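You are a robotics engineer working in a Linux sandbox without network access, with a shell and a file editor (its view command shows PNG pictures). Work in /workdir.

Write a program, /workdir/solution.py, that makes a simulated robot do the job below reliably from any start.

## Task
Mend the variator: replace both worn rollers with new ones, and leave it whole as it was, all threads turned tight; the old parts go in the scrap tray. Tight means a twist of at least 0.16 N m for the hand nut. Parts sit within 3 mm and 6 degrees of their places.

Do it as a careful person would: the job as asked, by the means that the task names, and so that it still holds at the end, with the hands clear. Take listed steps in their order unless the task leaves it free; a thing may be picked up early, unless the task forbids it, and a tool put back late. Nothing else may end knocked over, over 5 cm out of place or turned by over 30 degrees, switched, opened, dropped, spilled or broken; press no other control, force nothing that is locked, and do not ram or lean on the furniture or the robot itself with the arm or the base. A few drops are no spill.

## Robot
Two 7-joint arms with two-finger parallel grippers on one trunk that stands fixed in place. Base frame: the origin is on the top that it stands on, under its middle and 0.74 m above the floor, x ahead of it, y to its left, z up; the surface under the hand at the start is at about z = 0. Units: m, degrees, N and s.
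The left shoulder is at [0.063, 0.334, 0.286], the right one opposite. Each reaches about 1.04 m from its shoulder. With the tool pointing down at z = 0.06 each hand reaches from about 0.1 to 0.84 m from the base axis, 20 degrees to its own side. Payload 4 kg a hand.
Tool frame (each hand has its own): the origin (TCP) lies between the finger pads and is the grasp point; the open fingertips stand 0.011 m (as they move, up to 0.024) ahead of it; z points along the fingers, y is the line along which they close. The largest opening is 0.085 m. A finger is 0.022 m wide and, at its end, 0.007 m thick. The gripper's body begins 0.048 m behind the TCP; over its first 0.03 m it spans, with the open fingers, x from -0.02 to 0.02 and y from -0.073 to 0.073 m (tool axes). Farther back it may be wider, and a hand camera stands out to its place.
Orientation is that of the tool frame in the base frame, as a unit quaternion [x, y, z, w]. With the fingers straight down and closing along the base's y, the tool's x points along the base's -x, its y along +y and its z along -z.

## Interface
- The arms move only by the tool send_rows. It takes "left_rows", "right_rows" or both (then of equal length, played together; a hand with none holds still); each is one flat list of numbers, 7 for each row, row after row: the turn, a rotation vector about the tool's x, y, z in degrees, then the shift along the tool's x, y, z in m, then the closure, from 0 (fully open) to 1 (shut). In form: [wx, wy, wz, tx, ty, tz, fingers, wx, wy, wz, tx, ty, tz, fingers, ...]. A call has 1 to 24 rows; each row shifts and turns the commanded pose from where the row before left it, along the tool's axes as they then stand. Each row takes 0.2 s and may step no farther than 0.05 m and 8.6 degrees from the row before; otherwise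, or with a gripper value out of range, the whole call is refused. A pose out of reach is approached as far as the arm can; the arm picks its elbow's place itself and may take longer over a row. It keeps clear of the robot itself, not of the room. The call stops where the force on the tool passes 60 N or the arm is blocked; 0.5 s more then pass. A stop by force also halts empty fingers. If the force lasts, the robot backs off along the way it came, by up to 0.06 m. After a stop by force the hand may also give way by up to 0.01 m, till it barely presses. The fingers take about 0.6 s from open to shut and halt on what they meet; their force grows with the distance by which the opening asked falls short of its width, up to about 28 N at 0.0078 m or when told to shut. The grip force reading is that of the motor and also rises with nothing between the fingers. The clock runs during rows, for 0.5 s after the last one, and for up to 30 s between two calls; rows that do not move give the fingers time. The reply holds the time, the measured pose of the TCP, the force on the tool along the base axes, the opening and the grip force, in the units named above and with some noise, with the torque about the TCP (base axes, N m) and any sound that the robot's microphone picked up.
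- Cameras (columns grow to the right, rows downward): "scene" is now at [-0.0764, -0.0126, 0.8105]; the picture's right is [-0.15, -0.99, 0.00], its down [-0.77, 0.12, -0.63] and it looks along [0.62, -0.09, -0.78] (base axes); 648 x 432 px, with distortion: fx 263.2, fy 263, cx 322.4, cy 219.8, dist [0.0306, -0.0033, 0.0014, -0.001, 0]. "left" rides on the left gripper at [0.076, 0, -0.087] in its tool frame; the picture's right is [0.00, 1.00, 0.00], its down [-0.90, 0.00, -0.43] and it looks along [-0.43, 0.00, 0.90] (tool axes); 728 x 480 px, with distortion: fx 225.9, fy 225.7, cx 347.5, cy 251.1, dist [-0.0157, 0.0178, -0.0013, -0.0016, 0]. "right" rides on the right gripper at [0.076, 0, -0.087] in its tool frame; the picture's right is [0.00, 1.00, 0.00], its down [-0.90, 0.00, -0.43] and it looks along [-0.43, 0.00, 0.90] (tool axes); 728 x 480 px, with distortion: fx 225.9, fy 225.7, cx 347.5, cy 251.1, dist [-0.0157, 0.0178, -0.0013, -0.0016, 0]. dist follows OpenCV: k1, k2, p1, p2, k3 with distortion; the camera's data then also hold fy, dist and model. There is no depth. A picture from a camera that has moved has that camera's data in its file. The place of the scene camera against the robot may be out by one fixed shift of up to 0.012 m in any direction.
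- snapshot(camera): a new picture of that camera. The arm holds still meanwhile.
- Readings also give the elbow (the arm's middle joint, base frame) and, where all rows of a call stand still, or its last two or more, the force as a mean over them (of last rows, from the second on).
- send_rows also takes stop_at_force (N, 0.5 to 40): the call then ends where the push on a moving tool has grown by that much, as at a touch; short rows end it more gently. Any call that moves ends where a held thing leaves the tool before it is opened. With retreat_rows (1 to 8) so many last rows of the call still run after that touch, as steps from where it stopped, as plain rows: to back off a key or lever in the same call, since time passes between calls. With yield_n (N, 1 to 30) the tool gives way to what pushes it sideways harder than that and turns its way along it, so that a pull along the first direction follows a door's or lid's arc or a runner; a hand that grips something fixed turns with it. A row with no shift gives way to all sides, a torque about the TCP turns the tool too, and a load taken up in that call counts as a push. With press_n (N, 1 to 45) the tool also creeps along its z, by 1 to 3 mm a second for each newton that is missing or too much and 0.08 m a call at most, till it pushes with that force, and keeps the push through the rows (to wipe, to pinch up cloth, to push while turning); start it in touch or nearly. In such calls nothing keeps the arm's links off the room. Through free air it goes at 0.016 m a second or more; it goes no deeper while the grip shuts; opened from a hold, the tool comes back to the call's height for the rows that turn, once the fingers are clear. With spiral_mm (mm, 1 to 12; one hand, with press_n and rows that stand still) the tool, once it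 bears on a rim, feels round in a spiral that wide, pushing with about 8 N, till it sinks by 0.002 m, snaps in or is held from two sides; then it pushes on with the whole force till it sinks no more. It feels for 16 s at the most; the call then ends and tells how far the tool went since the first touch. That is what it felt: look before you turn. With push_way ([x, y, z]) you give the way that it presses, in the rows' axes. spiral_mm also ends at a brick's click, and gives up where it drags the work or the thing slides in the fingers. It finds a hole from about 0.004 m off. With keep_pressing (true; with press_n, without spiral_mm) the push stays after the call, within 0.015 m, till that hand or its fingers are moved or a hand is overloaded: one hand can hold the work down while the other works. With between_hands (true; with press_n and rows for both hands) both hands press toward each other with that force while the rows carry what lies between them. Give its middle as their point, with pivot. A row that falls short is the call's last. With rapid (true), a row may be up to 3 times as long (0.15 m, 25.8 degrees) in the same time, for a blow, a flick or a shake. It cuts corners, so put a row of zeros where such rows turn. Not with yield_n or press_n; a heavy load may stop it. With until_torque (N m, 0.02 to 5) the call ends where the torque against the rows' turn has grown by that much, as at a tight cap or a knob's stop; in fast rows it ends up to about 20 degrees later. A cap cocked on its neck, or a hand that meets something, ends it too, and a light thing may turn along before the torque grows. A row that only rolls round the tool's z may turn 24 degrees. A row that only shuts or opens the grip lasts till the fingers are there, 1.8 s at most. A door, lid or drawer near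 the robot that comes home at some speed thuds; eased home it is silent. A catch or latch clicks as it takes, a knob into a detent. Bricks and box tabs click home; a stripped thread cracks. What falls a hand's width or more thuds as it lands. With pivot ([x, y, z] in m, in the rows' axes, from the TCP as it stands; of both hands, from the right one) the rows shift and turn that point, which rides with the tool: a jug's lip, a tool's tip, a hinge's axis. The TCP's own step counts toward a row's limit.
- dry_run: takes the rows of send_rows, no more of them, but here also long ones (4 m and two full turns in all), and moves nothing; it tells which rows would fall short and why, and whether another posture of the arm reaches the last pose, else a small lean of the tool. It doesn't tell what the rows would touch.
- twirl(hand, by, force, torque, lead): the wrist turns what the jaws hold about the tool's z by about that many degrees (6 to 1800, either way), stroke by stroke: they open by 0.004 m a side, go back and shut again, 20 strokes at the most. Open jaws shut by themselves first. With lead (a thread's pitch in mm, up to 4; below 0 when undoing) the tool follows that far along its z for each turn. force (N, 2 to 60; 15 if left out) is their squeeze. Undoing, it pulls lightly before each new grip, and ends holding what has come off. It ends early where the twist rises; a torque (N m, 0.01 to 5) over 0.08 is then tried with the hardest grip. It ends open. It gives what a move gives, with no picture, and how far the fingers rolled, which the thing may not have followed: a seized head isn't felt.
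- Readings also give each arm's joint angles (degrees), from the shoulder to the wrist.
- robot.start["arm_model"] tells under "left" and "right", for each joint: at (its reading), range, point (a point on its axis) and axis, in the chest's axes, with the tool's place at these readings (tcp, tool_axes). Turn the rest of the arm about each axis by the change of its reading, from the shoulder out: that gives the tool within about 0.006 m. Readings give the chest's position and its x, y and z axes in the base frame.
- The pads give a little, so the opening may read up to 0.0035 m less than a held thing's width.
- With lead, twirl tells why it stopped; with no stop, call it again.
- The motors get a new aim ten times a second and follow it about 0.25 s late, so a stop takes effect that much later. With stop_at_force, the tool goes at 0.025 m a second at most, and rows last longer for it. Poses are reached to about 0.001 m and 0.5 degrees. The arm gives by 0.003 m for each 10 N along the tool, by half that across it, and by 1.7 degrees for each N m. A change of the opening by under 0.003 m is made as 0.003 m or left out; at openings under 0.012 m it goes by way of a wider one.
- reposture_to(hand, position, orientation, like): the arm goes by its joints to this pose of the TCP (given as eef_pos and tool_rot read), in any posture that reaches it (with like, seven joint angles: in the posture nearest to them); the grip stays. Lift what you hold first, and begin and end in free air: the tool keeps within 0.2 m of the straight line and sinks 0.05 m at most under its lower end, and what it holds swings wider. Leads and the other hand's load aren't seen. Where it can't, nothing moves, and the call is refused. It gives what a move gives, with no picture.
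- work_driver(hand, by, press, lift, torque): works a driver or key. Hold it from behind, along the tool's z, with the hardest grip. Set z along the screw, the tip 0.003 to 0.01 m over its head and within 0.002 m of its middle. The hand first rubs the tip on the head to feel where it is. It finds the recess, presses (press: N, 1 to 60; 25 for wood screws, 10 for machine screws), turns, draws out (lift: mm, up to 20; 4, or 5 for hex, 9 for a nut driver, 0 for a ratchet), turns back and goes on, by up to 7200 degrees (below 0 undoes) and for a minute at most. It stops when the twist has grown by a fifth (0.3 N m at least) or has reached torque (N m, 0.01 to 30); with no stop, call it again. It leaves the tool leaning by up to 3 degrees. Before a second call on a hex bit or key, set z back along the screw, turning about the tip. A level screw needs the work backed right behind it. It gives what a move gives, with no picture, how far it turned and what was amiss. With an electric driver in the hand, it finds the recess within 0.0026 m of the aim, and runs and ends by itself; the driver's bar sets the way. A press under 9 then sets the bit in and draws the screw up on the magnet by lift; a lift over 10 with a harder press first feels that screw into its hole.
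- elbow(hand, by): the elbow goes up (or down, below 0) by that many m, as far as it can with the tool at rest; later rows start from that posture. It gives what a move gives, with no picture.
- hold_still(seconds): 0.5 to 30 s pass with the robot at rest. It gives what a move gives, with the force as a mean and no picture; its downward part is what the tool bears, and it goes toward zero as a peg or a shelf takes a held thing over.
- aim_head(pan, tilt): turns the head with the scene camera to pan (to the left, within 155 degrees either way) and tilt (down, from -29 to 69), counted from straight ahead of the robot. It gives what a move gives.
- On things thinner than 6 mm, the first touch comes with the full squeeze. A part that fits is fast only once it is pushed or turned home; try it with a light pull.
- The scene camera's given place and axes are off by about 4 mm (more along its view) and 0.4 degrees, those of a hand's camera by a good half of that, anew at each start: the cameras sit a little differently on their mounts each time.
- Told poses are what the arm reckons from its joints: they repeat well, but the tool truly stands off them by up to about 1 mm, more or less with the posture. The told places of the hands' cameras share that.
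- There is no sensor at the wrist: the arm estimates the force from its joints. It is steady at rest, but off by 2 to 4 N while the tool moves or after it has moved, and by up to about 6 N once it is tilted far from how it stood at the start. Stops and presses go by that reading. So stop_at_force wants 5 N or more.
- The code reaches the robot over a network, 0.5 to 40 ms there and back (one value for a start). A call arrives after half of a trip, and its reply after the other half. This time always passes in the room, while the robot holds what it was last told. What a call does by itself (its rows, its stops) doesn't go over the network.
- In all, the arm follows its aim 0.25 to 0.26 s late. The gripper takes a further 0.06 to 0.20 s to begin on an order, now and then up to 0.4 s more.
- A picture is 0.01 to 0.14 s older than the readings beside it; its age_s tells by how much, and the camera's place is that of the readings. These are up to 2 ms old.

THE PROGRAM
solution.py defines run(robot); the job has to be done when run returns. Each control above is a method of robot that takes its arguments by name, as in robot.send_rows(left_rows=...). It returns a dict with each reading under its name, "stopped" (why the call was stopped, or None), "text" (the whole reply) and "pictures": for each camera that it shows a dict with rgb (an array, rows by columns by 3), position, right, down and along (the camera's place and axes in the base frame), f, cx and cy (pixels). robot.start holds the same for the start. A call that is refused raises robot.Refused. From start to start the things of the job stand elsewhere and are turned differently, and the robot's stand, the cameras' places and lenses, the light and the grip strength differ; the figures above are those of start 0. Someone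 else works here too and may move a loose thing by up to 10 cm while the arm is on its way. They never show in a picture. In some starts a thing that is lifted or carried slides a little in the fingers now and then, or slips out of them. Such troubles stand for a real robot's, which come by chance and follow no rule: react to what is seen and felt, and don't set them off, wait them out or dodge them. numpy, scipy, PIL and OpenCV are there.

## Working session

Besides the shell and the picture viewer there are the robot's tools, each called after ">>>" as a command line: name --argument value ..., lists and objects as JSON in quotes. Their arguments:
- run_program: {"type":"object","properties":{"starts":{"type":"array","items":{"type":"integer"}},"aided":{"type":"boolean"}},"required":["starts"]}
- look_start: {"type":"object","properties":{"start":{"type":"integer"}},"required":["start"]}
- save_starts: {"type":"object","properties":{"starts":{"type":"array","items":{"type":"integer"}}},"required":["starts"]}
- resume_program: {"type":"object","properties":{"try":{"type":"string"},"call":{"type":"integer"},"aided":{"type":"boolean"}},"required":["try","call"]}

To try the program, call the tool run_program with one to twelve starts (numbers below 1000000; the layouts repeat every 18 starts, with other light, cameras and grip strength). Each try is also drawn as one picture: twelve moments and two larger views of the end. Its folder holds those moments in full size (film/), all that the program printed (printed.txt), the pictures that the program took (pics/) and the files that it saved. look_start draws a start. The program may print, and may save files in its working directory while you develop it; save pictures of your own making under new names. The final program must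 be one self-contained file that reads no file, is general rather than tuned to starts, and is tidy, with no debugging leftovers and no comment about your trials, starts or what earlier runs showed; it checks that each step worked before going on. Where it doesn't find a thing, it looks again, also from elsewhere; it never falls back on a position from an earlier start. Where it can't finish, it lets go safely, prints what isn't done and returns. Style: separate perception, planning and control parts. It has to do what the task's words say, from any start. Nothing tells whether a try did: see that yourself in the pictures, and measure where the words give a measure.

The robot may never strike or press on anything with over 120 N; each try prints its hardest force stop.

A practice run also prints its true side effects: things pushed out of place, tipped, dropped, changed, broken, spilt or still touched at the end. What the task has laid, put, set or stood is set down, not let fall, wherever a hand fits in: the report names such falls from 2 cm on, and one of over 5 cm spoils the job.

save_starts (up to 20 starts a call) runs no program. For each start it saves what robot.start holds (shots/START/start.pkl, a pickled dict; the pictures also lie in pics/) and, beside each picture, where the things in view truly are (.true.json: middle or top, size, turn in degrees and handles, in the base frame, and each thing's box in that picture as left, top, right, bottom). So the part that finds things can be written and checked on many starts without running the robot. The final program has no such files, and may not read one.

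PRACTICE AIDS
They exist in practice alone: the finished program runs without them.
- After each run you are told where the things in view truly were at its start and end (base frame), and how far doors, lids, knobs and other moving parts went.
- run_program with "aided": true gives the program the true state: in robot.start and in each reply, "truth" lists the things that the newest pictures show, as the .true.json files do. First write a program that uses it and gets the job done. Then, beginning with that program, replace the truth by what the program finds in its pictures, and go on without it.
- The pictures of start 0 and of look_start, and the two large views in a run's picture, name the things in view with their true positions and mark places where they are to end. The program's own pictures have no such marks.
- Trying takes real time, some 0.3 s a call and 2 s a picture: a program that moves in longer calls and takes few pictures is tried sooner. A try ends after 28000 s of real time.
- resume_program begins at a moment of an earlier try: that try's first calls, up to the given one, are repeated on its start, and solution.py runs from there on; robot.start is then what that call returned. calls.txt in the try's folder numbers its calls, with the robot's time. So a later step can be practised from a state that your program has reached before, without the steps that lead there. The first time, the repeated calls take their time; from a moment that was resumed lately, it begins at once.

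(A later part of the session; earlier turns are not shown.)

View /workdir/m_scene0.png

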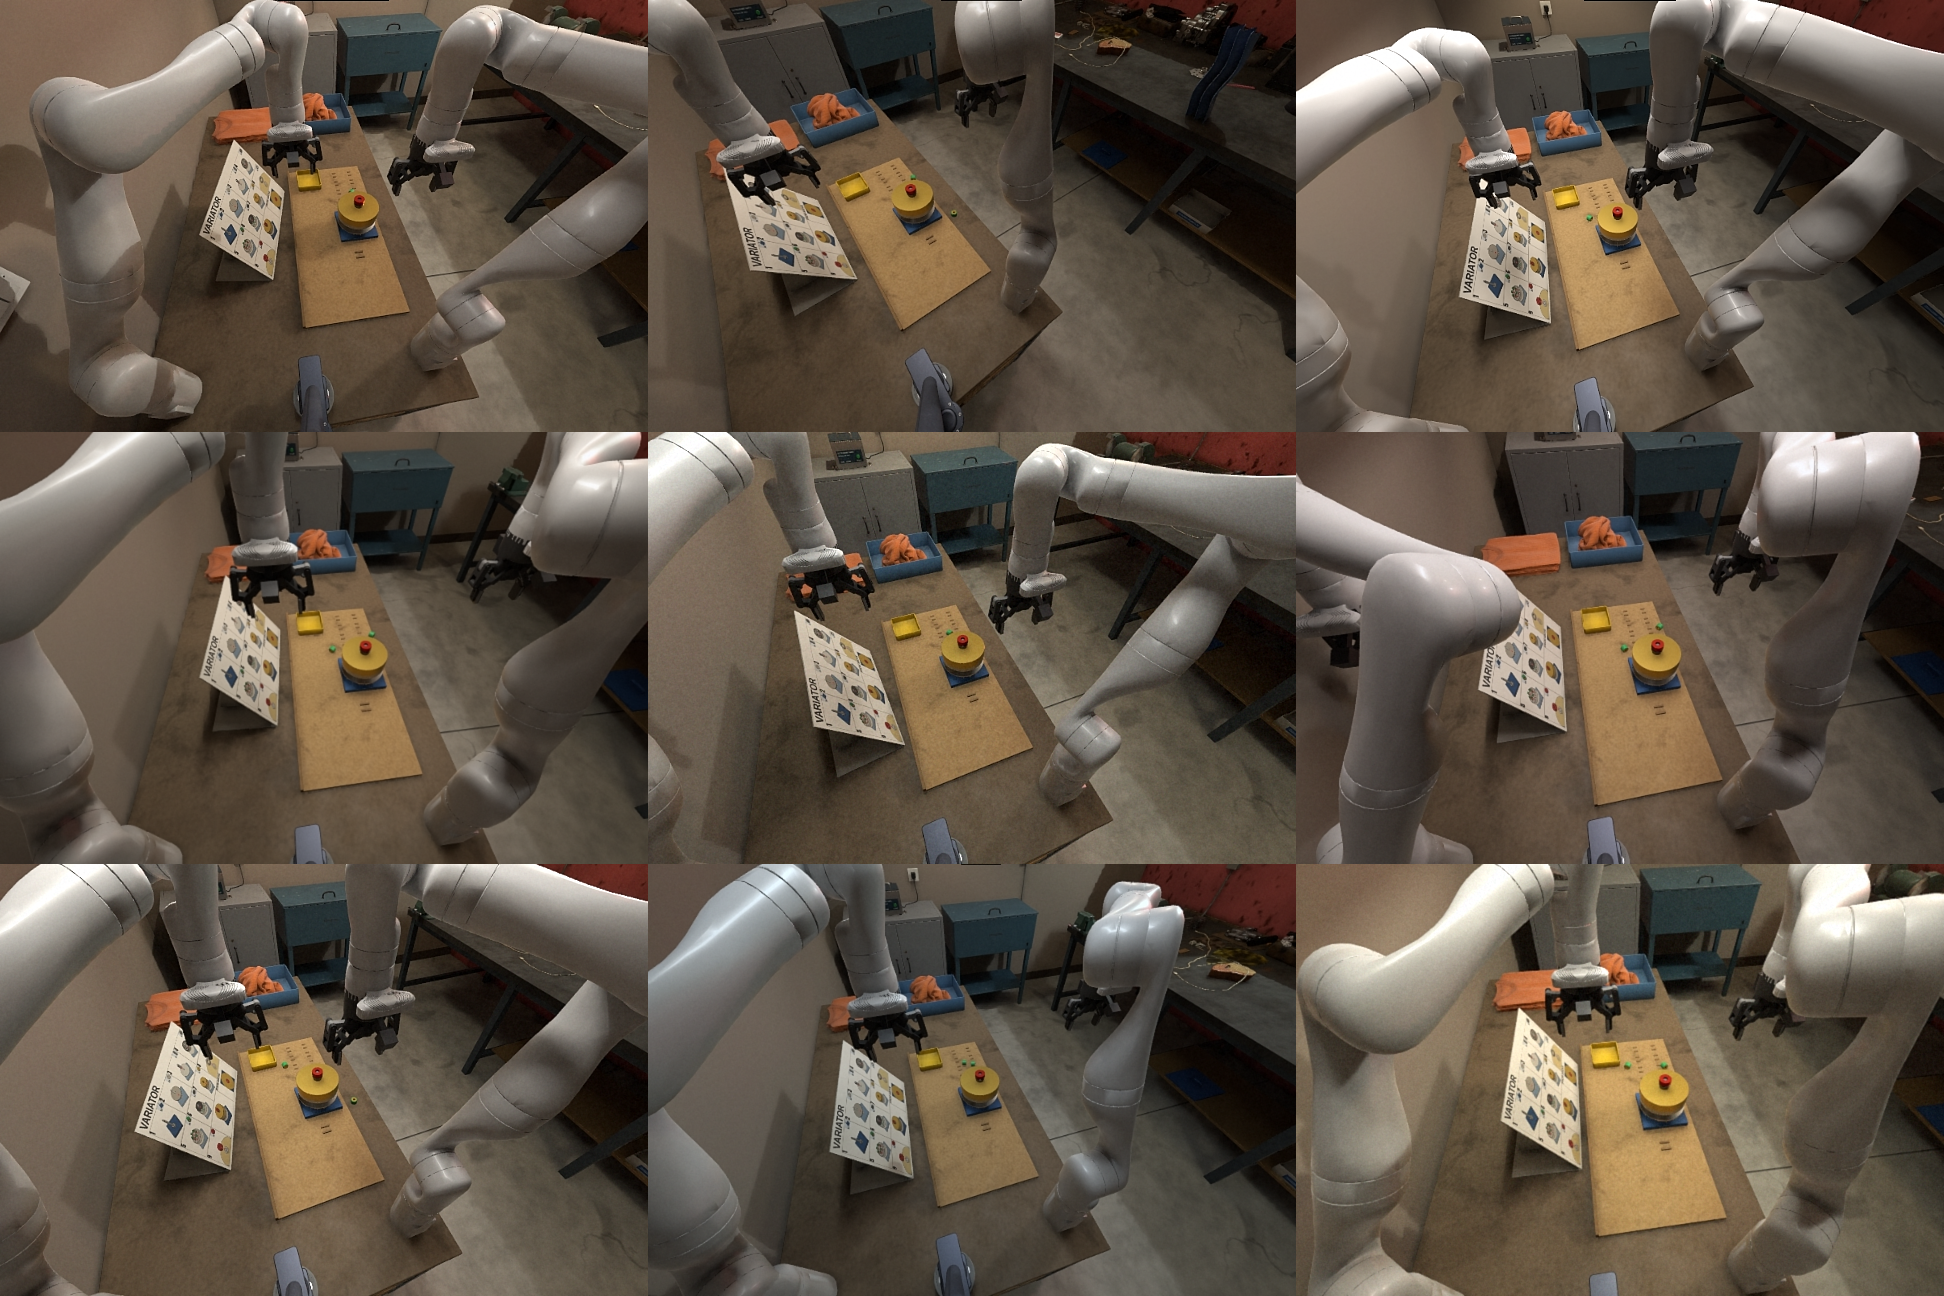

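```bash
mkdir -p /workdir/dev; cd /workdir/dev; cat > lib0.py <<'EOF'
import numpy as np, cv2, math, pickle, json
from scipy.spatial.transform import Rotation as Rot

def down(yaw=0.0):
    """tool down; yaw 0: closing along base y, camera toward the robot"""
    return Rot.from_euler('z', yaw, degrees=True) * Rot.from_quat([0, 1, 0, 0])

class Arm:
    def __init__(s, robot, side):
        s.r, s.side = robot, side
        s.grip = 0.0
        s.take(robot.start)
    def take(s, rep):
        s.rep = rep
        s.p = np.array(rep[s.side + '_eef_pos'], float)
        s.R = Rot.from_quat(rep[s.side + '_tool_rot'])
        s.gap = rep[s.side + '_finger_gap']
        s.F = np.array(rep[s.side + '_ft_force'])
        return rep
    def rows_to(s, p, R, step=0.04, turn=8.0, p0=None, R0=None, grip=None):
        p0 = s.p if p0 is None else p0
        R0 = s.R if R0 is None else R0
        g = s.grip if grip is None else grip
        rv = (R0.inv() * R).as_rotvec()
        n = max(1, math.ceil(np.linalg.norm(p - p0) / step), math.ceil(np.degrees(np.linalg.norm(rv)) / turn))
        rows = []
        for i in range(n):
            Ri = R0 * Rot.from_rotvec(rv * i / n)
            rows.append([*np.degrees(rv / n), *Ri.inv().apply((p - p0) / n), g])
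        return rows
    def send(s, rows, **kw):
        for i in range(0, len(rows), 24):
            flat = [float(v) for r in rows[i:i + 24] for v in r]
            rep = s.take(s.r.send_rows(**{s.side + '_rows': flat}, **kw))
            if rep['stopped']:
                print('STOP', rep['stopped'])
                break
        return rep
    def go(s, p, R=None, step=0.04, turn=8.0, grip=None, **kw):
        p = np.array(p, float)
        R = s.R if R is None else R
        if grip is not None: s.grip = grip
        rep = s.send(s.rows_to(p, R, step, turn), **kw)
        print(s.side, 'go', np.round(p, 4), 'err mm', np.round((s.p - p) * 1000, 1), 'deg', np.round(np.degrees((R.inv() * s.R).as_rotvec()), 2), 'F', s.F, 'gap', s.gap, 'j', rep[s.side + '_joint angles'])
        return rep
    def set_grip(s, g):
        s.grip = g
        rep = s.send([[0, 0, 0, 0, 0, 0, g]])
        print('grip', g, 'gap', s.gap, 'force', rep[s.side + '_grip_force'], 'F', s.F)
        return rep
    def snap(s, name=None, cam=None):
        cam = cam or s.side
        rep = s.r.snapshot(camera=cam)
        pic = rep['pictures'][cam]
        if name:
            pickle.dump({'pic': pic, 'p': s.p, 'q': s.R.as_quat(), 'truth': rep.get('truth')}, open(name + '.pkl', 'wb'))
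        return pic

CAM_P = np.array([0.076, 0, -0.087])
CAM_R = Rot.from_matrix(np.array([[0, 1, 0], [-0.903, 0, -0.4293], [-0.4293, 0, 0.903]]).T)
def tool_for_cam(cp, look, up):
    z = np.array(look, float) - cp; z /= np.linalg.norm(z)
    x = np.cross(z, up); x /= np.linalg.norm(x)
    y = np.cross(z, x)
    R = Rot.from_matrix(np.array([x, y, z]).T) * CAM_R.inv()
    return np.array(cp) - R.apply(CAM_P), R
EOF
cat > e1.py <<'EOF'
def run(robot):
    L, R = Arm(robot, 'left'), Arm(robot, 'right')
    L.go([0.35, 0.35, 0.45], down(0))
    print(L.rep['text']); print(L.rep.keys()); print(L.rep['pictures'].keys())
    R.take(L.rep)
    R.go([0.52, -0.23, 0.26], down(0)); R.snap('a')
    R.go([0.52, -0.23, 0.19], down(0)); R.snap('b')
    R.go([0.52, -0.23, 0.26], down(0))
    R.go([0.68, -0.23, 0.26], down(0)); R.snap('c')
    R.go([0.72, -0.23, 0.22], down(90)); R.snap('c2')
    R.go([0.70, -0.23, 0.10], down(90)); R.snap('c3')
    R.go([0.70, -0.23, 0.3], down(90))
    for i,x in enumerate([0.66,0.56,0.46]):
        p,Rr=tool_for_cam(np.array([x,-0.06,0.30]),[x,0.12,0.10],[0,0,1])
        R.go(p,Rr); R.snap(f'l{i}')
    for i,x in enumerate([0.46,0.56,0.66]):
        p,Rr=tool_for_cam(np.array([x,-0.03,0.21]),[x,0.12,0.03],[0,0,1])
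        print(p)
        R.go(p,Rr); R.snap(f'm{i}')
EOF
cat lib0.py e1.py > ../solution.py
python3 -c "
from lib0 import *
for a in [([.56,-0.06,0.30],[.56,0.12,0.10]),([.56,-0.03,0.21],[.56,0.12,0.03])]:
    p,R=tool_for_cam(np.array(a[0]),a[1],[0,0,1]);print(p,R.as_matrix().round(2))
"
```

```text
[ 0.56       -0.00886123  0.19641513] [[-0.    1.   -0.  ]
 [ 0.38  0.    0.92]
 [ 0.92  0.   -0.38]]
[0.56       0.01715848 0.10454348] [[-0.    1.   -0.  ]
 [ 0.42  0.    0.91]
 [ 0.91  0.   -0.42]]
```

```bash
cd /workdir/dev; cat > e1.py <<'EOF'
def run(robot):
    L, R = Arm(robot, 'left'), Arm(robot, 'right')
    L.go([0.35, 0.35, 0.45], down(0))
    print(L.rep['text']); print(L.rep.keys()); print(L.rep['pictures'].keys())
    R.take(L.rep)
    R.go([0.52, -0.23, 0.26], down(0)); R.snap('a')
    R.go([0.52, -0.23, 0.19], down(0)); R.snap('b')
    R.go([0.52, -0.23, 0.26], down(0))
    R.go([0.68, -0.23, 0.26], down(0)); R.snap('c')
    R.go([0.72, -0.23, 0.22], down(90)); R.snap('c2')
    R.go([0.70, -0.23, 0.07], down(90)); R.snap('c3')
    R.go([0.70, -0.23, 0.3], down(90))
    for i,x in enumerate([0.68,0.58,0.48]):
        p,Rr=tool_for_cam(np.array([x,-0.01,0.25]),[x,0.13,0.17],[0,0,-1])
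        R.go(p,Rr); R.snap(f'l{i}')
    for i,x in enumerate([0.46,0.56,0.66]):
        p,Rr=tool_for_cam(np.array([x,-0.04,0.16]),[x,0.10,0.08],[0,0,-1])
        print(p)
        R.go(p,Rr); R.snap(f'm{i}')
EOF
cat lib0.py e1.py > ../solution.py
python3 -c "
from lib0 import *
for a in [([.56,-0.01,0.25],[.56,0.13,0.17]),([.56,-0.04,0.16],[.56,0.10,0.08])]:
    p,R=tool_for_cam(np.array(a[0]),a[1],[0,0,-1]);print(p,R.as_matrix().round(2))
"
```

```text
[0.56       0.10207312 0.221989  ] [[ 0.   -1.    0.  ]
 [-0.82 -0.    0.57]
 [-0.57 -0.   -0.82]]
[0.56       0.07207312 0.131989  ] [[ 0.   -1.    0.  ]
 [-0.82 -0.    0.57]
 [-0.57 -0.   -0.82]]
```

```bash
cd /workdir/dev; sed -i 's/\[x,-0.01,0.25\]),\[x,0.13,0.17\]/[x,-0.04,0.25]),[x,0.10,0.17]/; s/\[x,-0.04,0.16\]),\[x,0.10,0.08\]/[x,-0.07,0.16]),[x,0.07,0.08]/; s/\[0.46,0.56,0.66\]/[0.48,0.58,0.68]/; s/\[0.68,0.58,0.48\]/[0.68,0.58,0.48]/' e1.py
python3 - <<'EOF'
s=open('/workdir/dev/e1.py').read()
s=s.replace("for i,x in enumerate([0.48,0.58,0.68]):","R.go(R.p+[0.2,0,0])\n    for i,x in enumerate([0.68,0.58,0.48]):").replace("np.array([x,-0.07,0.16]),[x,0.07,0.08]","np.array([x,-0.07,0.18]),[x,0.07,0.09]")
open('/workdir/dev/e1.py','w').write(s)
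EOF
cat lib0.py e1.py > ../solution.py; tail -12 e1.py
```

```text
    R.go([0.68, -0.23, 0.26], down(0)); R.snap('c')
    R.go([0.72, -0.23, 0.22], down(90)); R.snap('c2')
    R.go([0.70, -0.23, 0.07], down(90)); R.snap('c3')
    R.go([0.70, -0.23, 0.3], down(90))
    for i,x in enumerate([0.68,0.58,0.48]):
        p,Rr=tool_for_cam(np.array([x,-0.04,0.25]),[x,0.10,0.17],[0,0,-1])
        R.go(p,Rr); R.snap(f'l{i}')
    R.go(R.p+[0.2,0,0])
    for i,x in enumerate([0.68,0.58,0.48]):
        p,Rr=tool_for_cam(np.array([x,-0.07,0.18]),[x,0.07,0.09],[0,0,-1])
        print(p)
        R.go(p,Rr); R.snap(f'm{i}')
```

>>> run_program --starts '[0]' --aided true

```text
start 0: the program ran to its end; ended at 20 s after 26 calls; force stops 0; side effects: none; picture: runs/002_start0/film.png
truly, at the start (base frame, m): fan pulley middle [0.52, -0.23, 0.053], turned 0.0 degrees; sliding pulley middle [0.52, -0.23, 0.089], turned 0.0 degrees; variator roller middle [0.691, -0.253, 0.02], turned 44.0 degrees; variator roller middle [0.614, -0.189, 0.02], turned -89.0 degrees; dust cover middle [0.52, -0.23, 0.116], turned 0.0 degrees; clamp washer middle [0.52, -0.23, 0.14], turned 0.0 degrees; hand nut middle [0.52, -0.23, 0.152], turned 0.0 degrees; scrap top [0.79, -0.08, 0.013], turned 0.0 degrees; variator leaflet middle [0.563, 0.157, 0.133], turned -9.0 degrees; variator board middle [0.52, -0.155, 0.011], turned 0.0 degrees; variator stand middle [0.52, -0.23, 0.082], turned 0.0 degrees
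truly, at the end (base frame, m): fan pulley middle [0.52, -0.23, 0.053], turned 0.0 degrees; sliding pulley middle [0.52, -0.23, 0.089], turned 0.0 degrees; variator roller middle [0.691, -0.253, 0.02], turned 44.0 degrees; variator roller middle [0.614, -0.189, 0.02], turned -89.0 degrees; dust cover middle [0.52, -0.23, 0.116], turned 0.0 degrees; clamp washer middle [0.52, -0.23, 0.14], turned 0.0 degrees; hand nut middle [0.52, -0.23, 0.152], turned 0.0 degrees; scrap top [0.79, -0.08, 0.013], turned 0.0 degrees; variator leaflet middle [0.563, 0.157, 0.133], turned -9.0 degrees; variator board middle [0.52, -0.155, 0.011], turned 0.0 degrees; variator stand middle [0.52, -0.23, 0.082], turned 0.0 degrees; scrap tray middle [0.79, -0.08, 0.024], turned 0.0 degrees
osition', 'chest axes', 'head pan, tilt', 'hardest press of base, trunk or arm so far', 'stops so far', 'stopped in row 10 (left hand)', 'truth', 'pictures'])
dict_keys([])
right go [ 0.52 -0.23  0.26] err mm [ 0.6 -0.1  0. ] deg [0.11 0.34 0.  ] F [-0.3  1.4 -0.6] gap 0.0851 j [149.6, -43.7, 102.6, 85.5, 42.5, 84.9, 132.7]
right go [ 0.52 -0.23  0.19] err mm [-0.4  0.3 -0.4] deg [-0.11 -0.34  0.11] F [-0.3 -1.6  1.2] gap 0.0851 j [149.8, -47.7, 106.1, 93.9, 47.4, 75.2, 128.2]
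right go [ 0.52 -0.23  0.26] err mm [-0.2 -0.5  0.5] deg [-0.34 -0.34  0.  ] F [-1.  -1.6  1. ] gap 0.0851 j [148.7, -43.9, 101.2, 86.2, 43.1, 84.6, 132.0]
right go [ 0.68 -0.23  0.26] err mm [ 0.2  0.4 -1.3] deg [0.23 0.34 0.11] F [-1.8  0.6  1.6] gap 0.0851 j [169.5, -58.8, 111.5, 42.2, 53.9, 100.3, 151.1]
right go [ 0.72 -0.23  0.22] err mm [-27.5  -0.3  26.6] deg [ 0.    0.34 61.98] F [0.6 0.5 0.1] gap 0.0851 j [170.7, -71.6, 75.1, 39.5, 89.3, 113.8, 175.2]
right go [ 0.7  -0.23  0.07] err mm [ -7.4  -0.3 175. ] deg [ 0.    0.17 61.51] F [1.3 1.1 0.8] gap 0.0851 j [171.0, -72.8, 71.2, 39.9, 93.1, 115.3, 175.5]
right go [ 0.7  -0.23  0.3 ] err mm [ -8.9  -1.  -54.8] deg [ 0.    0.17 61.51] F [1.2 0.6 1.8] gap 0.0851 j [171.1, -73.6, 68.5, 40.5, 95.6, 116.5, 175.2]
right go [0.68   0.0721 0.222 ] err mm [   8.5 -281.4   20.6] deg [17.65 29.04 55.41] F [-0.4 -0.7 -1.8] gap 0.0851 j [171.4, -76.5, 60.9, 45.0, 100.2, 117.4, 175.2]
right go [0.58   0.0721 0.222 ] err mm [  78.2 -203.8   14.8] deg [12.78 20.8  40.19] F [ 1.5 -0.4  0.7] gap 0.0851 j [168.5, -77.7, 63.4, 60.3, 88.4, 107.4, 175.3]
right go [0.48   0.0721 0.222 ] err mm [ 35.1 -43.5   2.6] deg [3.1  4.61 9.07] F [-2.9 -1.2  0.5] gap 0.0851 j [175.4, -91.5, 48.6, 90.6, 91.6, 101.4, 175.3]
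right go [0.7151 0.0286 0.2246] err mm [-197.7   -0.5    0.2] deg [-0.16  0.01  0.04] F [-2.7  0.   1. ] gap 0.0851 j [175.3, -91.5, 48.6, 90.1, 91.5, 101.3, 175.7]
[0.68       0.04045924 0.14618054]
right go [0.68   0.0405 0.1462] err mm [-161.4  -11.5   77.5] deg [3.07 1.55 9.58] F [-2.3 -1.2  0.8] gap 0.0851 j [175.3, -91.5, 48.8, 90.2, 91.8, 101.1, 175.2]
[0.58       0.04045924 0.14618054]
right go [0.58   0.0405 0.1462] err mm [-61.3 -10.9  74.9] deg [3.07 1.55 9.58] F [-2.2 -0.7  0.9] gap 0.0851 j [175.3, -91.8, 49.0, 90.4, 92.0, 100.9, 175.3]
[0.48       0.04045924 0.14618054]
right go [0.48   0.0405 0.1462] err mm [ 36.7 -10.8  69.5] deg [3.15 1.65 8.97] F [-1.1 -0.9 -0.1] gap 0.0851 j [175.1, -92.3, 49.4, 91.4, 92.4, 100.5, 175.4]
```

```bash
cd /workdir/runs/002_start0; ls . pics film; head -50 printed.txt; cat calls.txt | cut -c1-250 | head -30
```

```text
.:
a.pkl
b.pkl
c.pkl
c2.pkl
c3.pkl
calls.txt
film
film.png
l0.pkl
l1.pkl
l2.pkl
m0.pkl
m1.pkl
m2.pkl
pics
printed.txt
solution.py

film:
00_0s.png
01_0s.png
02_7s.png
03_7s.png
04_7s.png
05_12s.png
06_12s.png
07_17s.png
08_17s.png
09_17s.png
10_20s.png
11_20s.png

pics:
000_left.json
000_left.png
000_right.json
000_right.png
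000_scene.json
000_scene.png
004_right.json
004_right.png
006_right.json
006_right.png
009_right.json
009_right.png
012_right.json
012_right.png
014_right.json
014_right.png
017_right.json
017_right.png
019_right.json
019_right.png
022_right.json
022_right.png
025_right.json
025_right.png
027_right.json
027_right.png
029_right.json
029_right.png
STOP stopped in row 10 (left hand): the arm was blocked (upper arm on something outside); the commanded pose is now the measured one
left go [0.35 0.35 0.45] err mm [  4.1 -13.4  -5.2] deg [-0.57  0.46 -0.46] F [0.7 0.  0. ] gap 0.0851 j [56.9, -5.4, 52.1, 84.4, 4.8, 99.4, 175.4]
clock: 4.9
left_eef_pos: [0.3541, 0.3366, 0.4448]
left_tool_rot: [-0.004, 1.0, 0.005, -0.004]
left_ft_force: [0.7, 0.0, 0.0]
left_torque: [-0.04, 0.06, -0.04]
left_finger_gap: 0.0851
left_grip_force: 0.0
left_joint angles: [56.9, -5.4, 52.1, 84.4, 4.8, 99.4, 175.4]
left_elbow: [0.048, 0.363, 0.7051]
right_eef_pos: [0.3452, -0.3035, 0.3661]
right_tool_rot: [0.0, 1.0, 0.0, 0.0]
right_ft_force: [-0.3, 0.2, -0.1]
right_torque: [0.02, 0.12, 0.04]
right_finger_gap: 0.0851
right_grip_force: 0.0
right_joint angles: [106.7, -31.0, 62.9, 100.5, 27.4, 94.3, 134.6]
right_elbow: [0.129, -0.5311, 0.649]
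left joints allow a turn about the tool's z of: [0.0, -350.0]
the left upper arm leant on something, up to 56 N
chest position: [0.0001, -0.0, 0.2859]
chest axes: [[1.0, 0.0, 0.0001], [0.0, 1.0, 0.0003], [-0.0001, -0.0003, 1.0]]
head pan, tilt: [-8.6, 50.8]
hardest press of base, trunk or arm so far: 56 N
stops so far: 1
stopped in row 10 (left hand): the arm was blocked (upper arm on something outside); the commanded pose is now the measured one
dict_keys(['stopped', 'text', 'clock', 'left_eef_pos', 'left_tool_rot', 'left_ft_force', 'left_torque', 'left_finger_gap', 'left_grip_force', 'left_joint angles', 'left_elbow', 'right_eef_pos', 'right_tool_rot', 'right_ft_force', 'right_torque', 'right_finger_gap', 'right_grip_force', 'right_joint angles', 'right_elbow', "left joints allow a turn about the tool's z of", 'the left upper arm leant on something, up to 56 N', 'chest position', 'chest axes', 'head pan, tilt', 'hardest press of base, trunk or arm so far', 'stops so far', 'stopped in row 10 (left hand)', 'truth', 'pictures'])
dict_keys([])
right go [ 0.52 -0.23  0.26] err mm [ 0.6 -0.1  0. ] deg [0.11 0.34 0.  ] F [-0.3  1.4 -0.6] gap 0.0851 j [149.6, -43.7, 102.6, 85.5, 42.5, 84.9, 132.7]
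right go [ 0.52 -0.23  0.19] err mm [-0.4  0.3 -0.4] deg [-0.11 -0.34  0.11] F [-0.3 -1.6  1.2] gap 0.0851 j [149.8, -47.7, 106.1, 93.9, 47.4, 75.2, 128.2]
right go [ 0.52 -0.23  0.26] err mm [-0.2 -0.5  0.5] deg [-0.34 -0.34  0.  ] F [-1.  -1.6  1. ] gap 0.0851 j [148.7, -43.9, 101.2, 86.2, 43.1, 84.6, 132.0]
right go [ 0.68 -0.23  0.26] err mm [ 0.2  0.4 -1.3] deg [0.23 0.34 0.11] F [-1.8  0.6  1.6] gap 0.0851 j [169.5, -58.8, 111.5, 42.2, 53.9, 100.3, 151.1]
right go [ 0.72 -0.23  0.22] err mm [-27.5  -0.3  26.6] deg [ 0.    0.34 61.98] F [0.6 0.5 0.1] gap 0.0851 j [170.7, -71.6, 75.1, 39.5, 89.3, 113.8, 175.2]
right go [ 0.7  -0.23  0.07] err mm [ -7.4  -0.3 175. ] deg [ 0.    0.17 61.51] F [1.3 1.1 0.8] gap 0.0851 j [171.0, -72.8, 71.2, 39.9, 93.1, 115.3, 175.5]
right go [ 0.7  -0.23  0.3 ] err mm [ -8.9  -1.  -54.8] deg [ 0.    0.17 61.51] F [1.2 0.6 1.8] gap 0.0851 j [171.1, -73.6, 68.5, 40.5, 95.6, 116.5, 175.2]
right go [0.68   0.0721 0.222 ] err mm [   8.5 -281.4   20.6] deg [17.65 29.04 55.41] F [-0.4 -0.7 -1.8] gap 0.0851 j [171.4, -76.5, 60.9, 45.0, 100.2, 117.4, 175.2]
right go [0.58   0.0721 0.222 ] err mm [  78.2 -203.8   14.8] deg [12.78 20.8  40.19] F [ 1.5 -0.4  0.7] gap 0.0851 j [168.5, -77.7, 63.4, 60.3, 88.4, 107.4, 175.3]
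right go [0.48   0.0721 0.222 ] err mm [ 35.1 -43.5   2.6] deg [3.1  4.61 9.07] F [-2.9 -1.2  0.5] gap 0.0851 j [175.4, -91.5, 48.6, 90.6, 91.6, 101.4, 175.3]
right go [0.7151 0.0286 0.2246] err mm [-197.7   -0.5    0.2] deg [-0.16  0.01  0.04] F [-2.7  0.   1. ] gap 0.0851 j [175.3, -91.5, 48.6, 90.1, 91.5, 101.3, 175.7]
[0.68       0.04045924 0.14618054]
right go [0.68   0.0405 0.1462] err mm [-161.4  -11.5   77.5] deg [3.07 1.55 9.58] F [-2.3 -1.2  0.8] gap 0.0851 j [175.3, -91.5, 48.8, 90.2, 91.8, 101.1, 175.2]
[0.58       0.04045924 0.14618054]
right go [0.58   0.0405 0.1462] err mm [-61.3 -10.9  74.9] deg [3.07 1.55 9.58] F [-2.2 -0.7  0.9] gap 0.0851 j [175.3, -91.8, 49.0, 90.4, 92.0, 100.9, 175.3]
[0.48       0.04045924 0.14618054]
right go [0.48   0.0405 0.1462] err mm [ 36.7 -10.8  69.5] deg [3.15 1.65 8.97] F [-1.1 -0.9 -0.1] gap 0.0851 j [175.1, -92.3, 49.4, 91.4, 92.4, 100.5, 175.4]
1 4.9 s send_rows
2 6.6 s send_rows
3 6.6 s snapshot
4 7.5 s send_rows
5 7.5 s snapshot
6 8.4 s send_rows
7 10.1 s send_rows
8 10.1 s snapshot
9 12.0 s send_rows
10 12.0 s snapshot
11 12.7 s send_rows
12 12.7 s snapshot
13 13.5 s send_rows
14 14.3 s send_rows
15 14.3 s snapshot
16 15.5 s send_rows
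17 15.5 s snapshot
18 17.4 s send_rows
19 17.4 s snapshot
20 18.1 s send_rows
21 18.8 s send_rows
22 18.8 s snapshot
23 19.6 s send_rows
24 19.6 s snapshot
25 20.3 s send_rows
26 20.3 s snapshot
```

View /workdir/runs/002_start0/film.png

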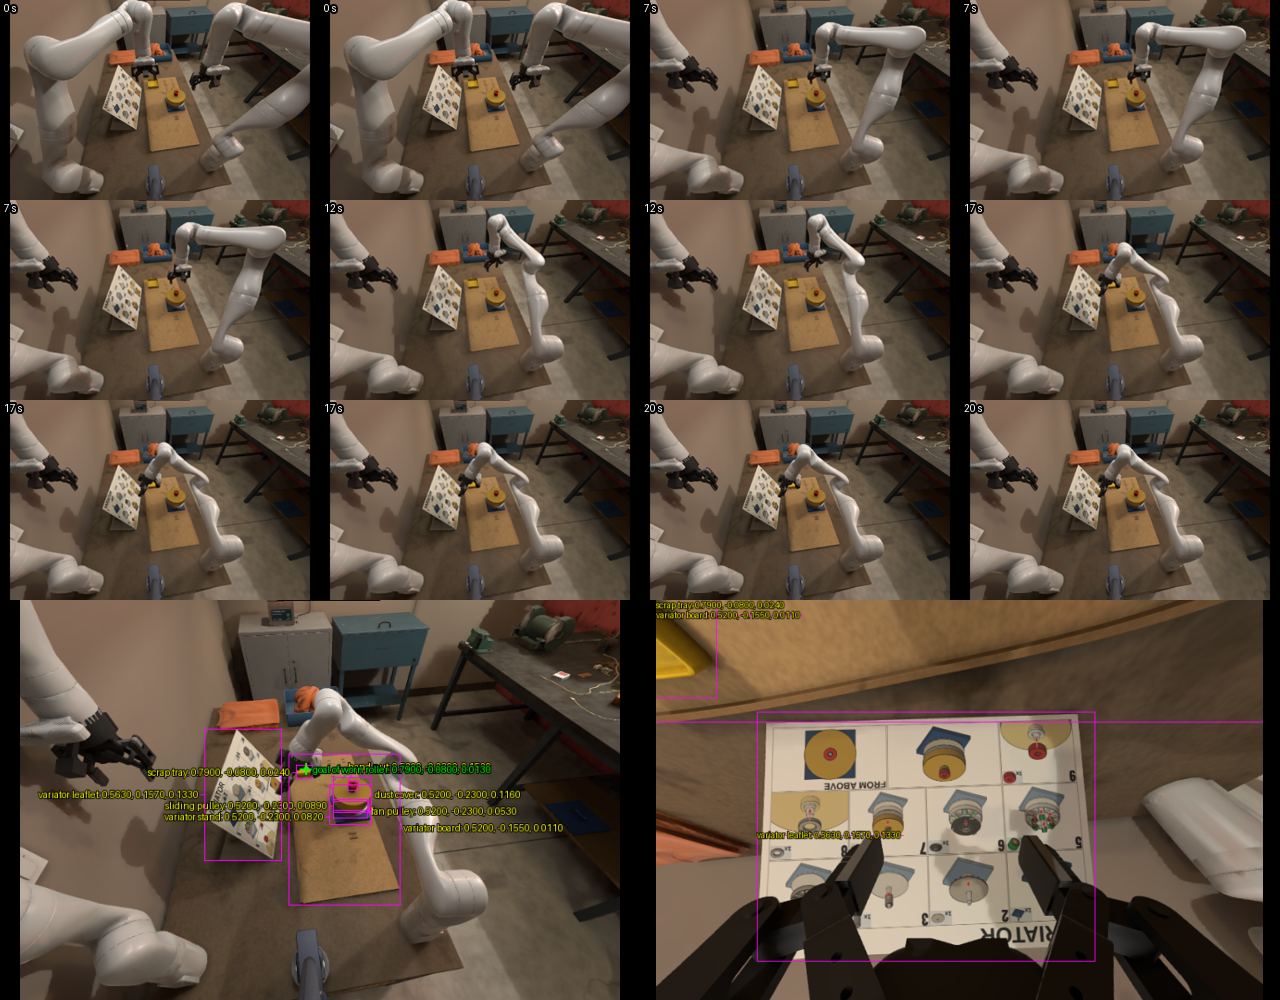

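```bash
cd /workdir/runs/002_start0; python3 -c "
import cv2
a=cv2.imread('pics/029_right.png')[::-1,::-1]
cv2.imwrite('/workdir/v1.png',cv2.resize(a[40:370,190:620],None,fx=3.5,fy=3.5,interpolation=cv2.INTER_CUBIC))
import numpy as np
m=np.vstack([np.hstack([cv2.imread(f'pics/{n}_right.png') for n in r]) for r in [['004','006'],['009','012']]])
cv2.imwrite('/workdir/v2.png',m)
"
```

```text
(no output)
```

View /workdir/v1.png

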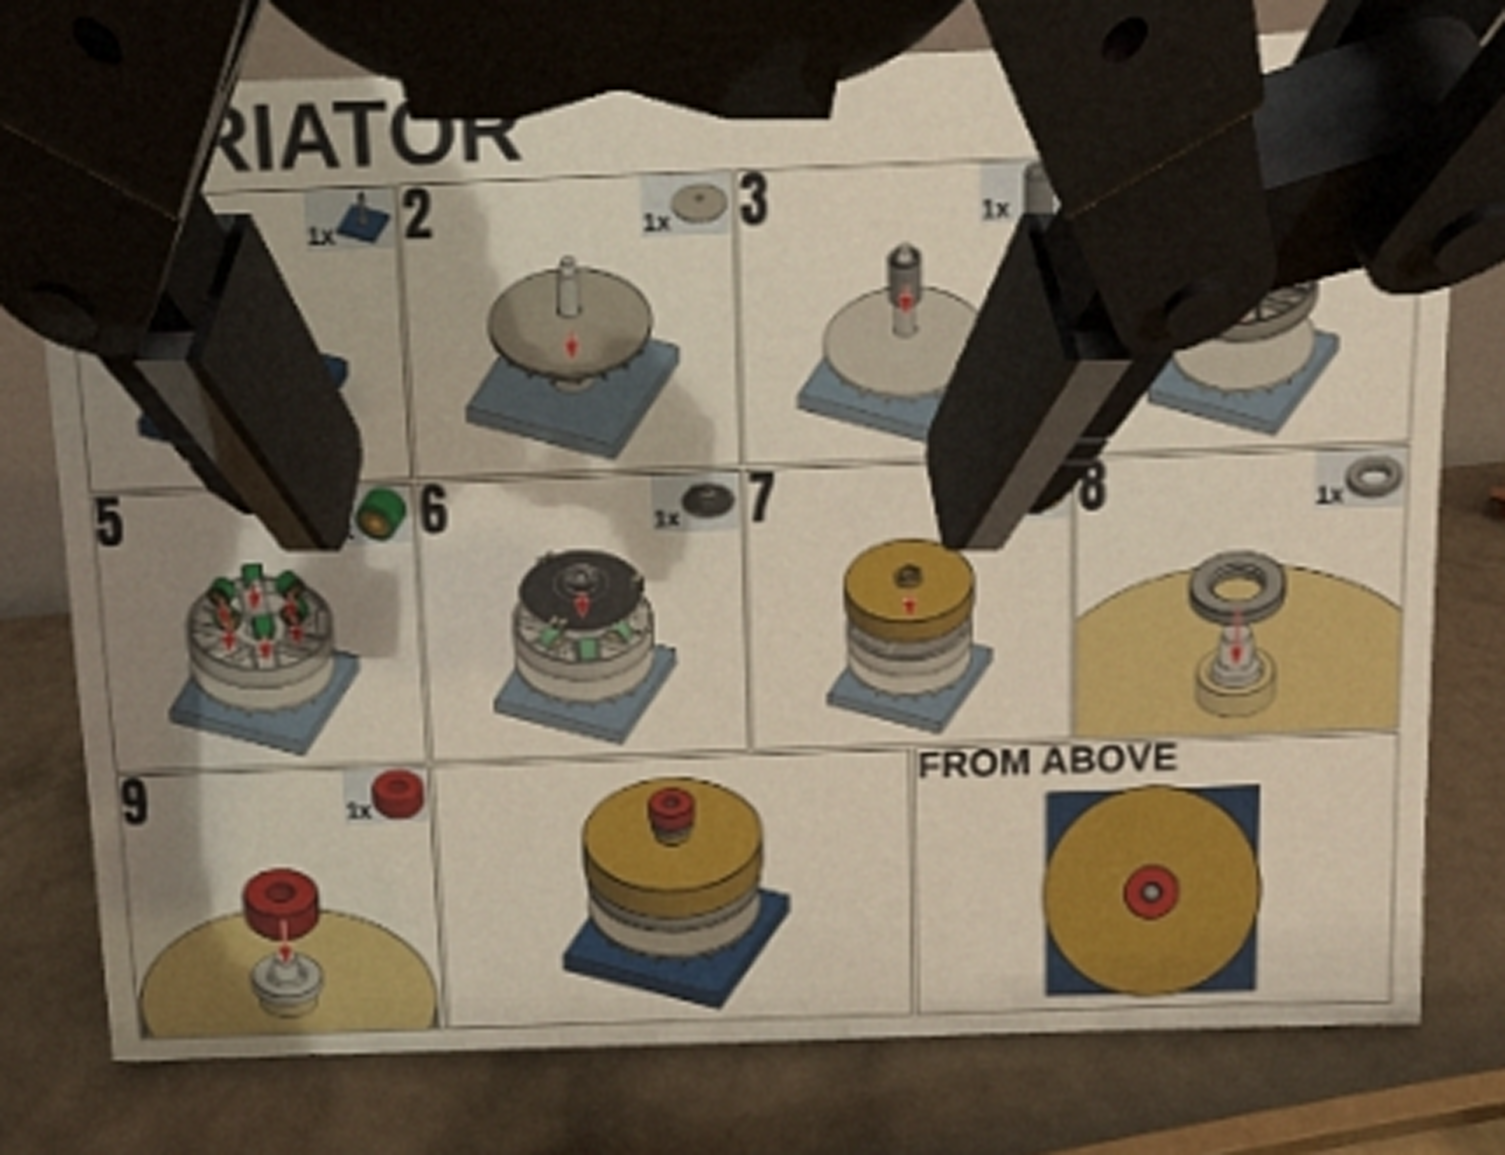

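View /workdir/v2.png

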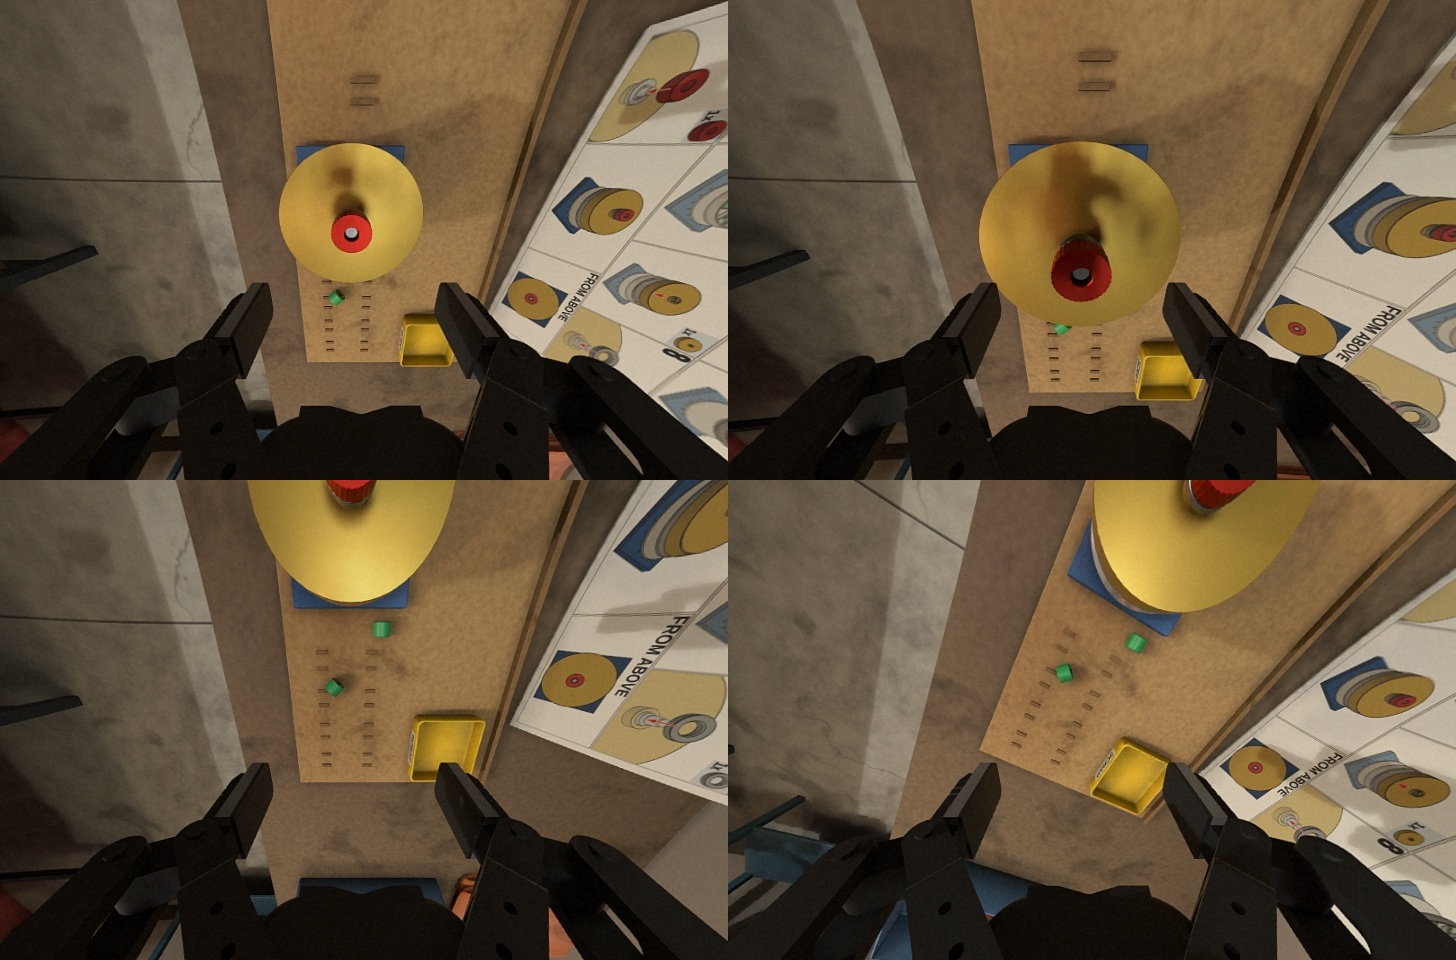

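```bash
cd /workdir/dev; cat > kin.py <<'EOF'
import numpy as np, pickle
from scipy.spatial.transform import Rotation as Rot
from scipy.optimize import least_squares
class Model:
    def __init__(s, start, side):
        m=start['arm_model'][side]
        s.at=np.array(m['at']); s.pt=np.array(m['point']); s.ax=np.array(m['axis']); s.ax/=np.linalg.norm(s.ax,axis=1)[:,None]
        s.tcp=np.array(m['tcp']); s.R=Rot.from_matrix(np.array(m['tool_axes']).T); s.rng=np.array(m['range'])
        s.c=np.array(start['chest position'])
    def fk(s,q):
        R=np.eye(3); t=np.zeros(3); pts=[]
        for i in range(7):
            pts.append(R@s.pt[i]+t+s.c)
            Ri=Rot.from_rotvec(s.ax[i]*np.radians(q[i]-s.at[i])).as_matrix()
            t=t+R@(s.pt[i]-Ri@s.pt[i]); R=R@Ri
        return R@s.tcp+t+s.c, Rot.from_matrix(R)*s.R, np.array(pts)
    def ik(s,p,R,q0,w=1e-4):
        def f(q):
            a,b,_=s.fk(q)
            return np.r_[(a-p),0.3*(R.inv()*b).as_rotvec(),w*np.radians(q-q0)]
        r=least_squares(f,np.clip(q0,s.rng[:,0]+1,s.rng[:,1]-1),bounds=(s.rng[:,0],s.rng[:,1]))
        return r.x,np.linalg.norm(r.fun[:6])
EOF
python3 -c "
from kin import *
from lib0 import down
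np.set_printoptions(precision=3,suppress=True,linewidth=200)
for i in range(18):
    s=pickle.load(open(f'../shots/{i}/start.pkl','rb'))
    print(i,s['left_eef_pos'],s['left_joint angles'],s['left_elbow'],'|',s['right_joint angles'],s['right_elbow'], s['right_tool_rot'])
s=pickle.load(open(f'../shots/0/start.pkl','rb'))
M=Model(s,'right')
print(M.fk(np.zeros(7)))
print(M.fk([149.6, -43.7, 102.6, 85.5, 42.5, 84.9, 132.7])[0])
for q0 in [[0,30,0,90,0,60,0],[170,-30,180,90,0,60,0],[-170,-30,180,90,0,60,0],[10,30,0,90,0,60,0]]:
  for p in [[.52,-.23,.16],[.72,-.16,.03],[.3,-.15,.03]]:
    q,e=M.ik(np.array(p),down(-90),np.array(q0,float)); print(q,e,M.fk(q)[2][3])
"

```

```text
0 [0.4595, -0.0182, 0.3635] [36.3, 31.5, -9.6, 53.9, 5.0, 95.0, 135.9] [0.24, 0.2052, 0.645] | [106.7, -31.0, 62.9, 100.5, 27.4, 94.3, 134.6] [0.129, -0.5311, 0.649] [0.0, 1.0, 0.0, 0.0]
1 [0.4571, 0.048, 0.3729] [24.3, 25.6, -19.3, 62.9, 8.3, 92.7, 138.5] [0.2258, 0.2609, 0.6661] | [25.9, 15.8, 60.6, 80.8, -13.8, 91.2, -146.6] [0.1722, -0.2849, 0.6889] [0.0, 1.0, 0.0, 0.0]
2 [0.4558, 0.0615, 0.3641] [28.6, 23.2, -8.9, 66.9, 3.5, 90.0, 143.2] [0.208, 0.256, 0.6729] | [84.4, -17.7, 43.0, 94.4, 12.1, 98.5, 138.9] [0.0548, -0.4539, 0.6881] [0.001, 1.0, 0.0, 0.001]
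3 [0.3759, 0.0175, 0.4479] [45.3, 19.2, 1.4, 57.1, -0.5, 103.6, 135.7] [0.161, 0.235, 0.683] | [24.9, 12.3, 61.3, 80.5, -10.8, 93.3, -144.8] [0.1502, -0.298, 0.6959] [0.0, 1.0, 0.0, 0.001]
4 [0.4564, 0.0569, 0.419] [29.8, 24.5, -8.5, 54.8, 3.5, 100.8, 143.0] [0.2141, 0.248, 0.6691] | [104.9, -32.1, 61.6, 102.9, 27.9, 93.2, 134.2] [0.1252, -0.539, 0.645] [0.001, 1.0, 0.0, 0.0]
5 [0.3741, 0.3349, 0.3487] [-117.3, -36.4, -67.2, 97.1, -33.5, 97.3, -130.0] [0.1681, 0.1002, 0.6209] | [37.7, 18.7, 66.9, 86.8, -17.2, 85.8, -150.6] [0.1769, -0.251, 0.682] [0.0, 1.0, 0.0, 0.0]
6 [0.3759, -0.0064, 0.4469] [44.2, 22.2, -4.4, 53.0, 1.7, 104.9, 132.2] [0.177, 0.2229, 0.6761] | [83.9, -16.6, 43.1, 92.2, 11.4, 99.9, 140.0] [0.054, -0.446, 0.6901] [0.0, 1.0, 0.001, 0.0]
7 [0.3755, 0.0184, 0.4474] [49.7, 18.9, 8.8, 57.7, -3.0, 103.5, 138.0] [0.1531, 0.2278, 0.683] | [0.7, 22.1, 43.3, 76.5, -15.0, 87.1, -138.8] [0.2221, -0.3351, 0.6739] [0.0, 1.0, 0.0, 0.001]
8 [0.4596, -0.016, 0.4114] [37.8, 32.5, -7.4, 42.9, 4.1, 104.7, 137.1] [0.2419, 0.196, 0.6409] | [39.0, 16.5, 67.7, 84.9, -15.2, 88.6, -151.9] [0.1628, -0.258, 0.6882] [0.001, 1.0, -0.001, 0.001]
9 [0.3759, -0.0134, 0.4471] [46.0, 22.9, -2.3, 51.8, 0.9, 105.3, 132.2] [0.1781, 0.216, 0.673] | [107.6, -30.2, 60.7, 92.7, 26.6, 101.8, 135.3] [0.1311, -0.5249, 0.652] [0.0, 1.0, 0.001, 0.0]
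10 [0.4596, -0.0068, 0.3821] [35.2, 30.6, -10.1, 52.0, 5.1, 97.7, 136.7] [0.2371, 0.212, 0.6489] | [92.8, -24.0, 56.8, 89.5, 20.5, 103.4, 146.5] [0.0761, -0.4959, 0.6721] [0.0, 1.0, -0.001, 0.0]
11 [0.4571, 0.0503, 0.3706] [24.1, 25.4, -19.3, 63.5, 8.1, 92.3, 138.8] [0.225, 0.2619, 0.667] | [106.4, -38.3, 70.9, 99.0, 35.9, 94.5, 143.0] [0.1412, -0.573, 0.62] [0.001, 1.0, 0.0, 0.0]
12 [0.4569, 0.0518, 0.3823] [25.3, 25.1, -17.0, 61.6, 7.1, 94.2, 139.8] [0.222, 0.2589, 0.668] | [107.5, -31.9, 63.7, 102.9, 28.3, 92.3, 133.5] [0.134, -0.5349, 0.646] [0.0, 1.0, 0.0, 0.0]
13 [0.3739, 0.3354, 0.3902] [-107.0, -15.8, -82.1, 89.8, -15.8, 92.3, -155.5] [0.0849, 0.2108, 0.6891] | [25.1, 6.3, 54.0, 77.2, -5.1, 99.1, -152.1] [0.11, -0.3161, 0.7039] [0.001, 1.0, -0.001, 0.0]
14 [0.3765, -0.0086, 0.4421] [45.4, 22.2, -2.4, 53.9, 0.9, 104.0, 132.6] [0.175, 0.2211, 0.6757] | [38.9, 16.8, 73.8, 89.1, -16.1, 86.2, -144.7] [0.1651, -0.258, 0.6871] [0.0, 1.0, -0.001, 0.001]
15 [0.4571, 0.0552, 0.4021] [26.3, 25.0, -15.3, 57.9, 6.6, 97.9, 140.6] [0.2202, 0.2569, 0.6679] | [18.2, 17.1, 57.4, 78.2, -14.4, 92.2, -142.5] [0.185, -0.298, 0.6859] [-0.001, 1.0, 0.0, 0.0]
16 [0.4586, 0.0328, 0.3965] [35.6, 26.2, -1.9, 56.0, 0.8, 97.7, 142.9] [0.2142, 0.226, 0.6628] | [-5.6, 0.1, 7.6, 85.3, 0.0, 94.7, -166.8] [0.061, -0.3358, 0.707] [0.001, 1.0, 0.0, 0.0]
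17 [0.5436, 0.0145, 0.3442] [28.4, 39.8, -12.5, 43.0, 8.0, 97.8, 143.1] [0.2992, 0.2068, 0.6101] | [46.6, 14.8, 73.8, 93.2, -14.3, 82.9, -151.6] [0.1452, -0.2539, 0.691] [0.001, 1.0, 0.0, 0.0]
(array([ 0.06 , -0.329,  1.331]), Rotation.from_matrix(array([[-1.,  0.,  0.],
                            [-0., -1., -0.],
                            [ 0., -0.,  1.]])), array([[ 0.06 , -0.33 ,  0.158],
       [ 0.06 , -0.335,  0.286],
       [ 0.06 , -0.342,  0.496],
       [ 0.06 , -0.335,  0.707],
       [ 0.06 , -0.329,  0.915],
       [ 0.06 , -0.329,  1.021],
       [ 0.06 , -0.329,  1.188]]))
[ 0.521 -0.23   0.26 ]
[ -3.793  32.911 -24.496  93.782  15.637  56.716  64.128] 6.025492427866082e-08 [ 0.286 -0.351  0.641]
[ 10.231  67.828 -13.165  43.266  12.978  69.922  70.204] 1.5784827978316934e-07 [ 0.444 -0.266  0.446]
[ 24.499  33.137 -16.121 133.285  31.323  16.978  21.694] 9.843634924943241e-08 [ 0.27  -0.24   0.639]
[171.151 -32.664 152.155  95.311  17.615  56.415  64.911] 5.8414936596115236e-08 [ 0.285 -0.347  0.642]
[174.907 -80.028 108.424  45.263  69.894  84.297  52.456] 1.5079331610524393e-06 [ 0.473 -0.353  0.365]
[174.85  -46.067 124.87  135.14   71.516  38.533 -16.589] 2.8795516724893466e-07 [ 0.36  -0.342  0.582]
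[-174.989  -30.4    173.659   94.763    3.911   55.048   77.27 ] 1.0248699647500382e-07 [ 0.27  -0.293  0.649]
[-172.056  -67.498  166.109   44.214   13.702   69.439   71.755] 1.54056048075143e-07 [ 0.442 -0.259  0.448]
[-158.803  -32.672  165.411  134.31    29.805   15.873   27.589] 8.945918795007534e-08 [ 0.264 -0.232  0.641]
[ -1.941  32.395 -21.53   93.859  13.665  56.349  65.846] 6.668295374565004e-08 [ 0.283 -0.343  0.642]
[ 10.583  67.721 -12.003  43.299  11.831  69.825  70.679] 1.5581089672434143e-07 [ 0.443 -0.264  0.447]
[ 25.359  32.97  -14.963 133.318  29.376  16.647  23.664] 9.090252773377651e-08 [ 0.268 -0.238  0.64 ]
```

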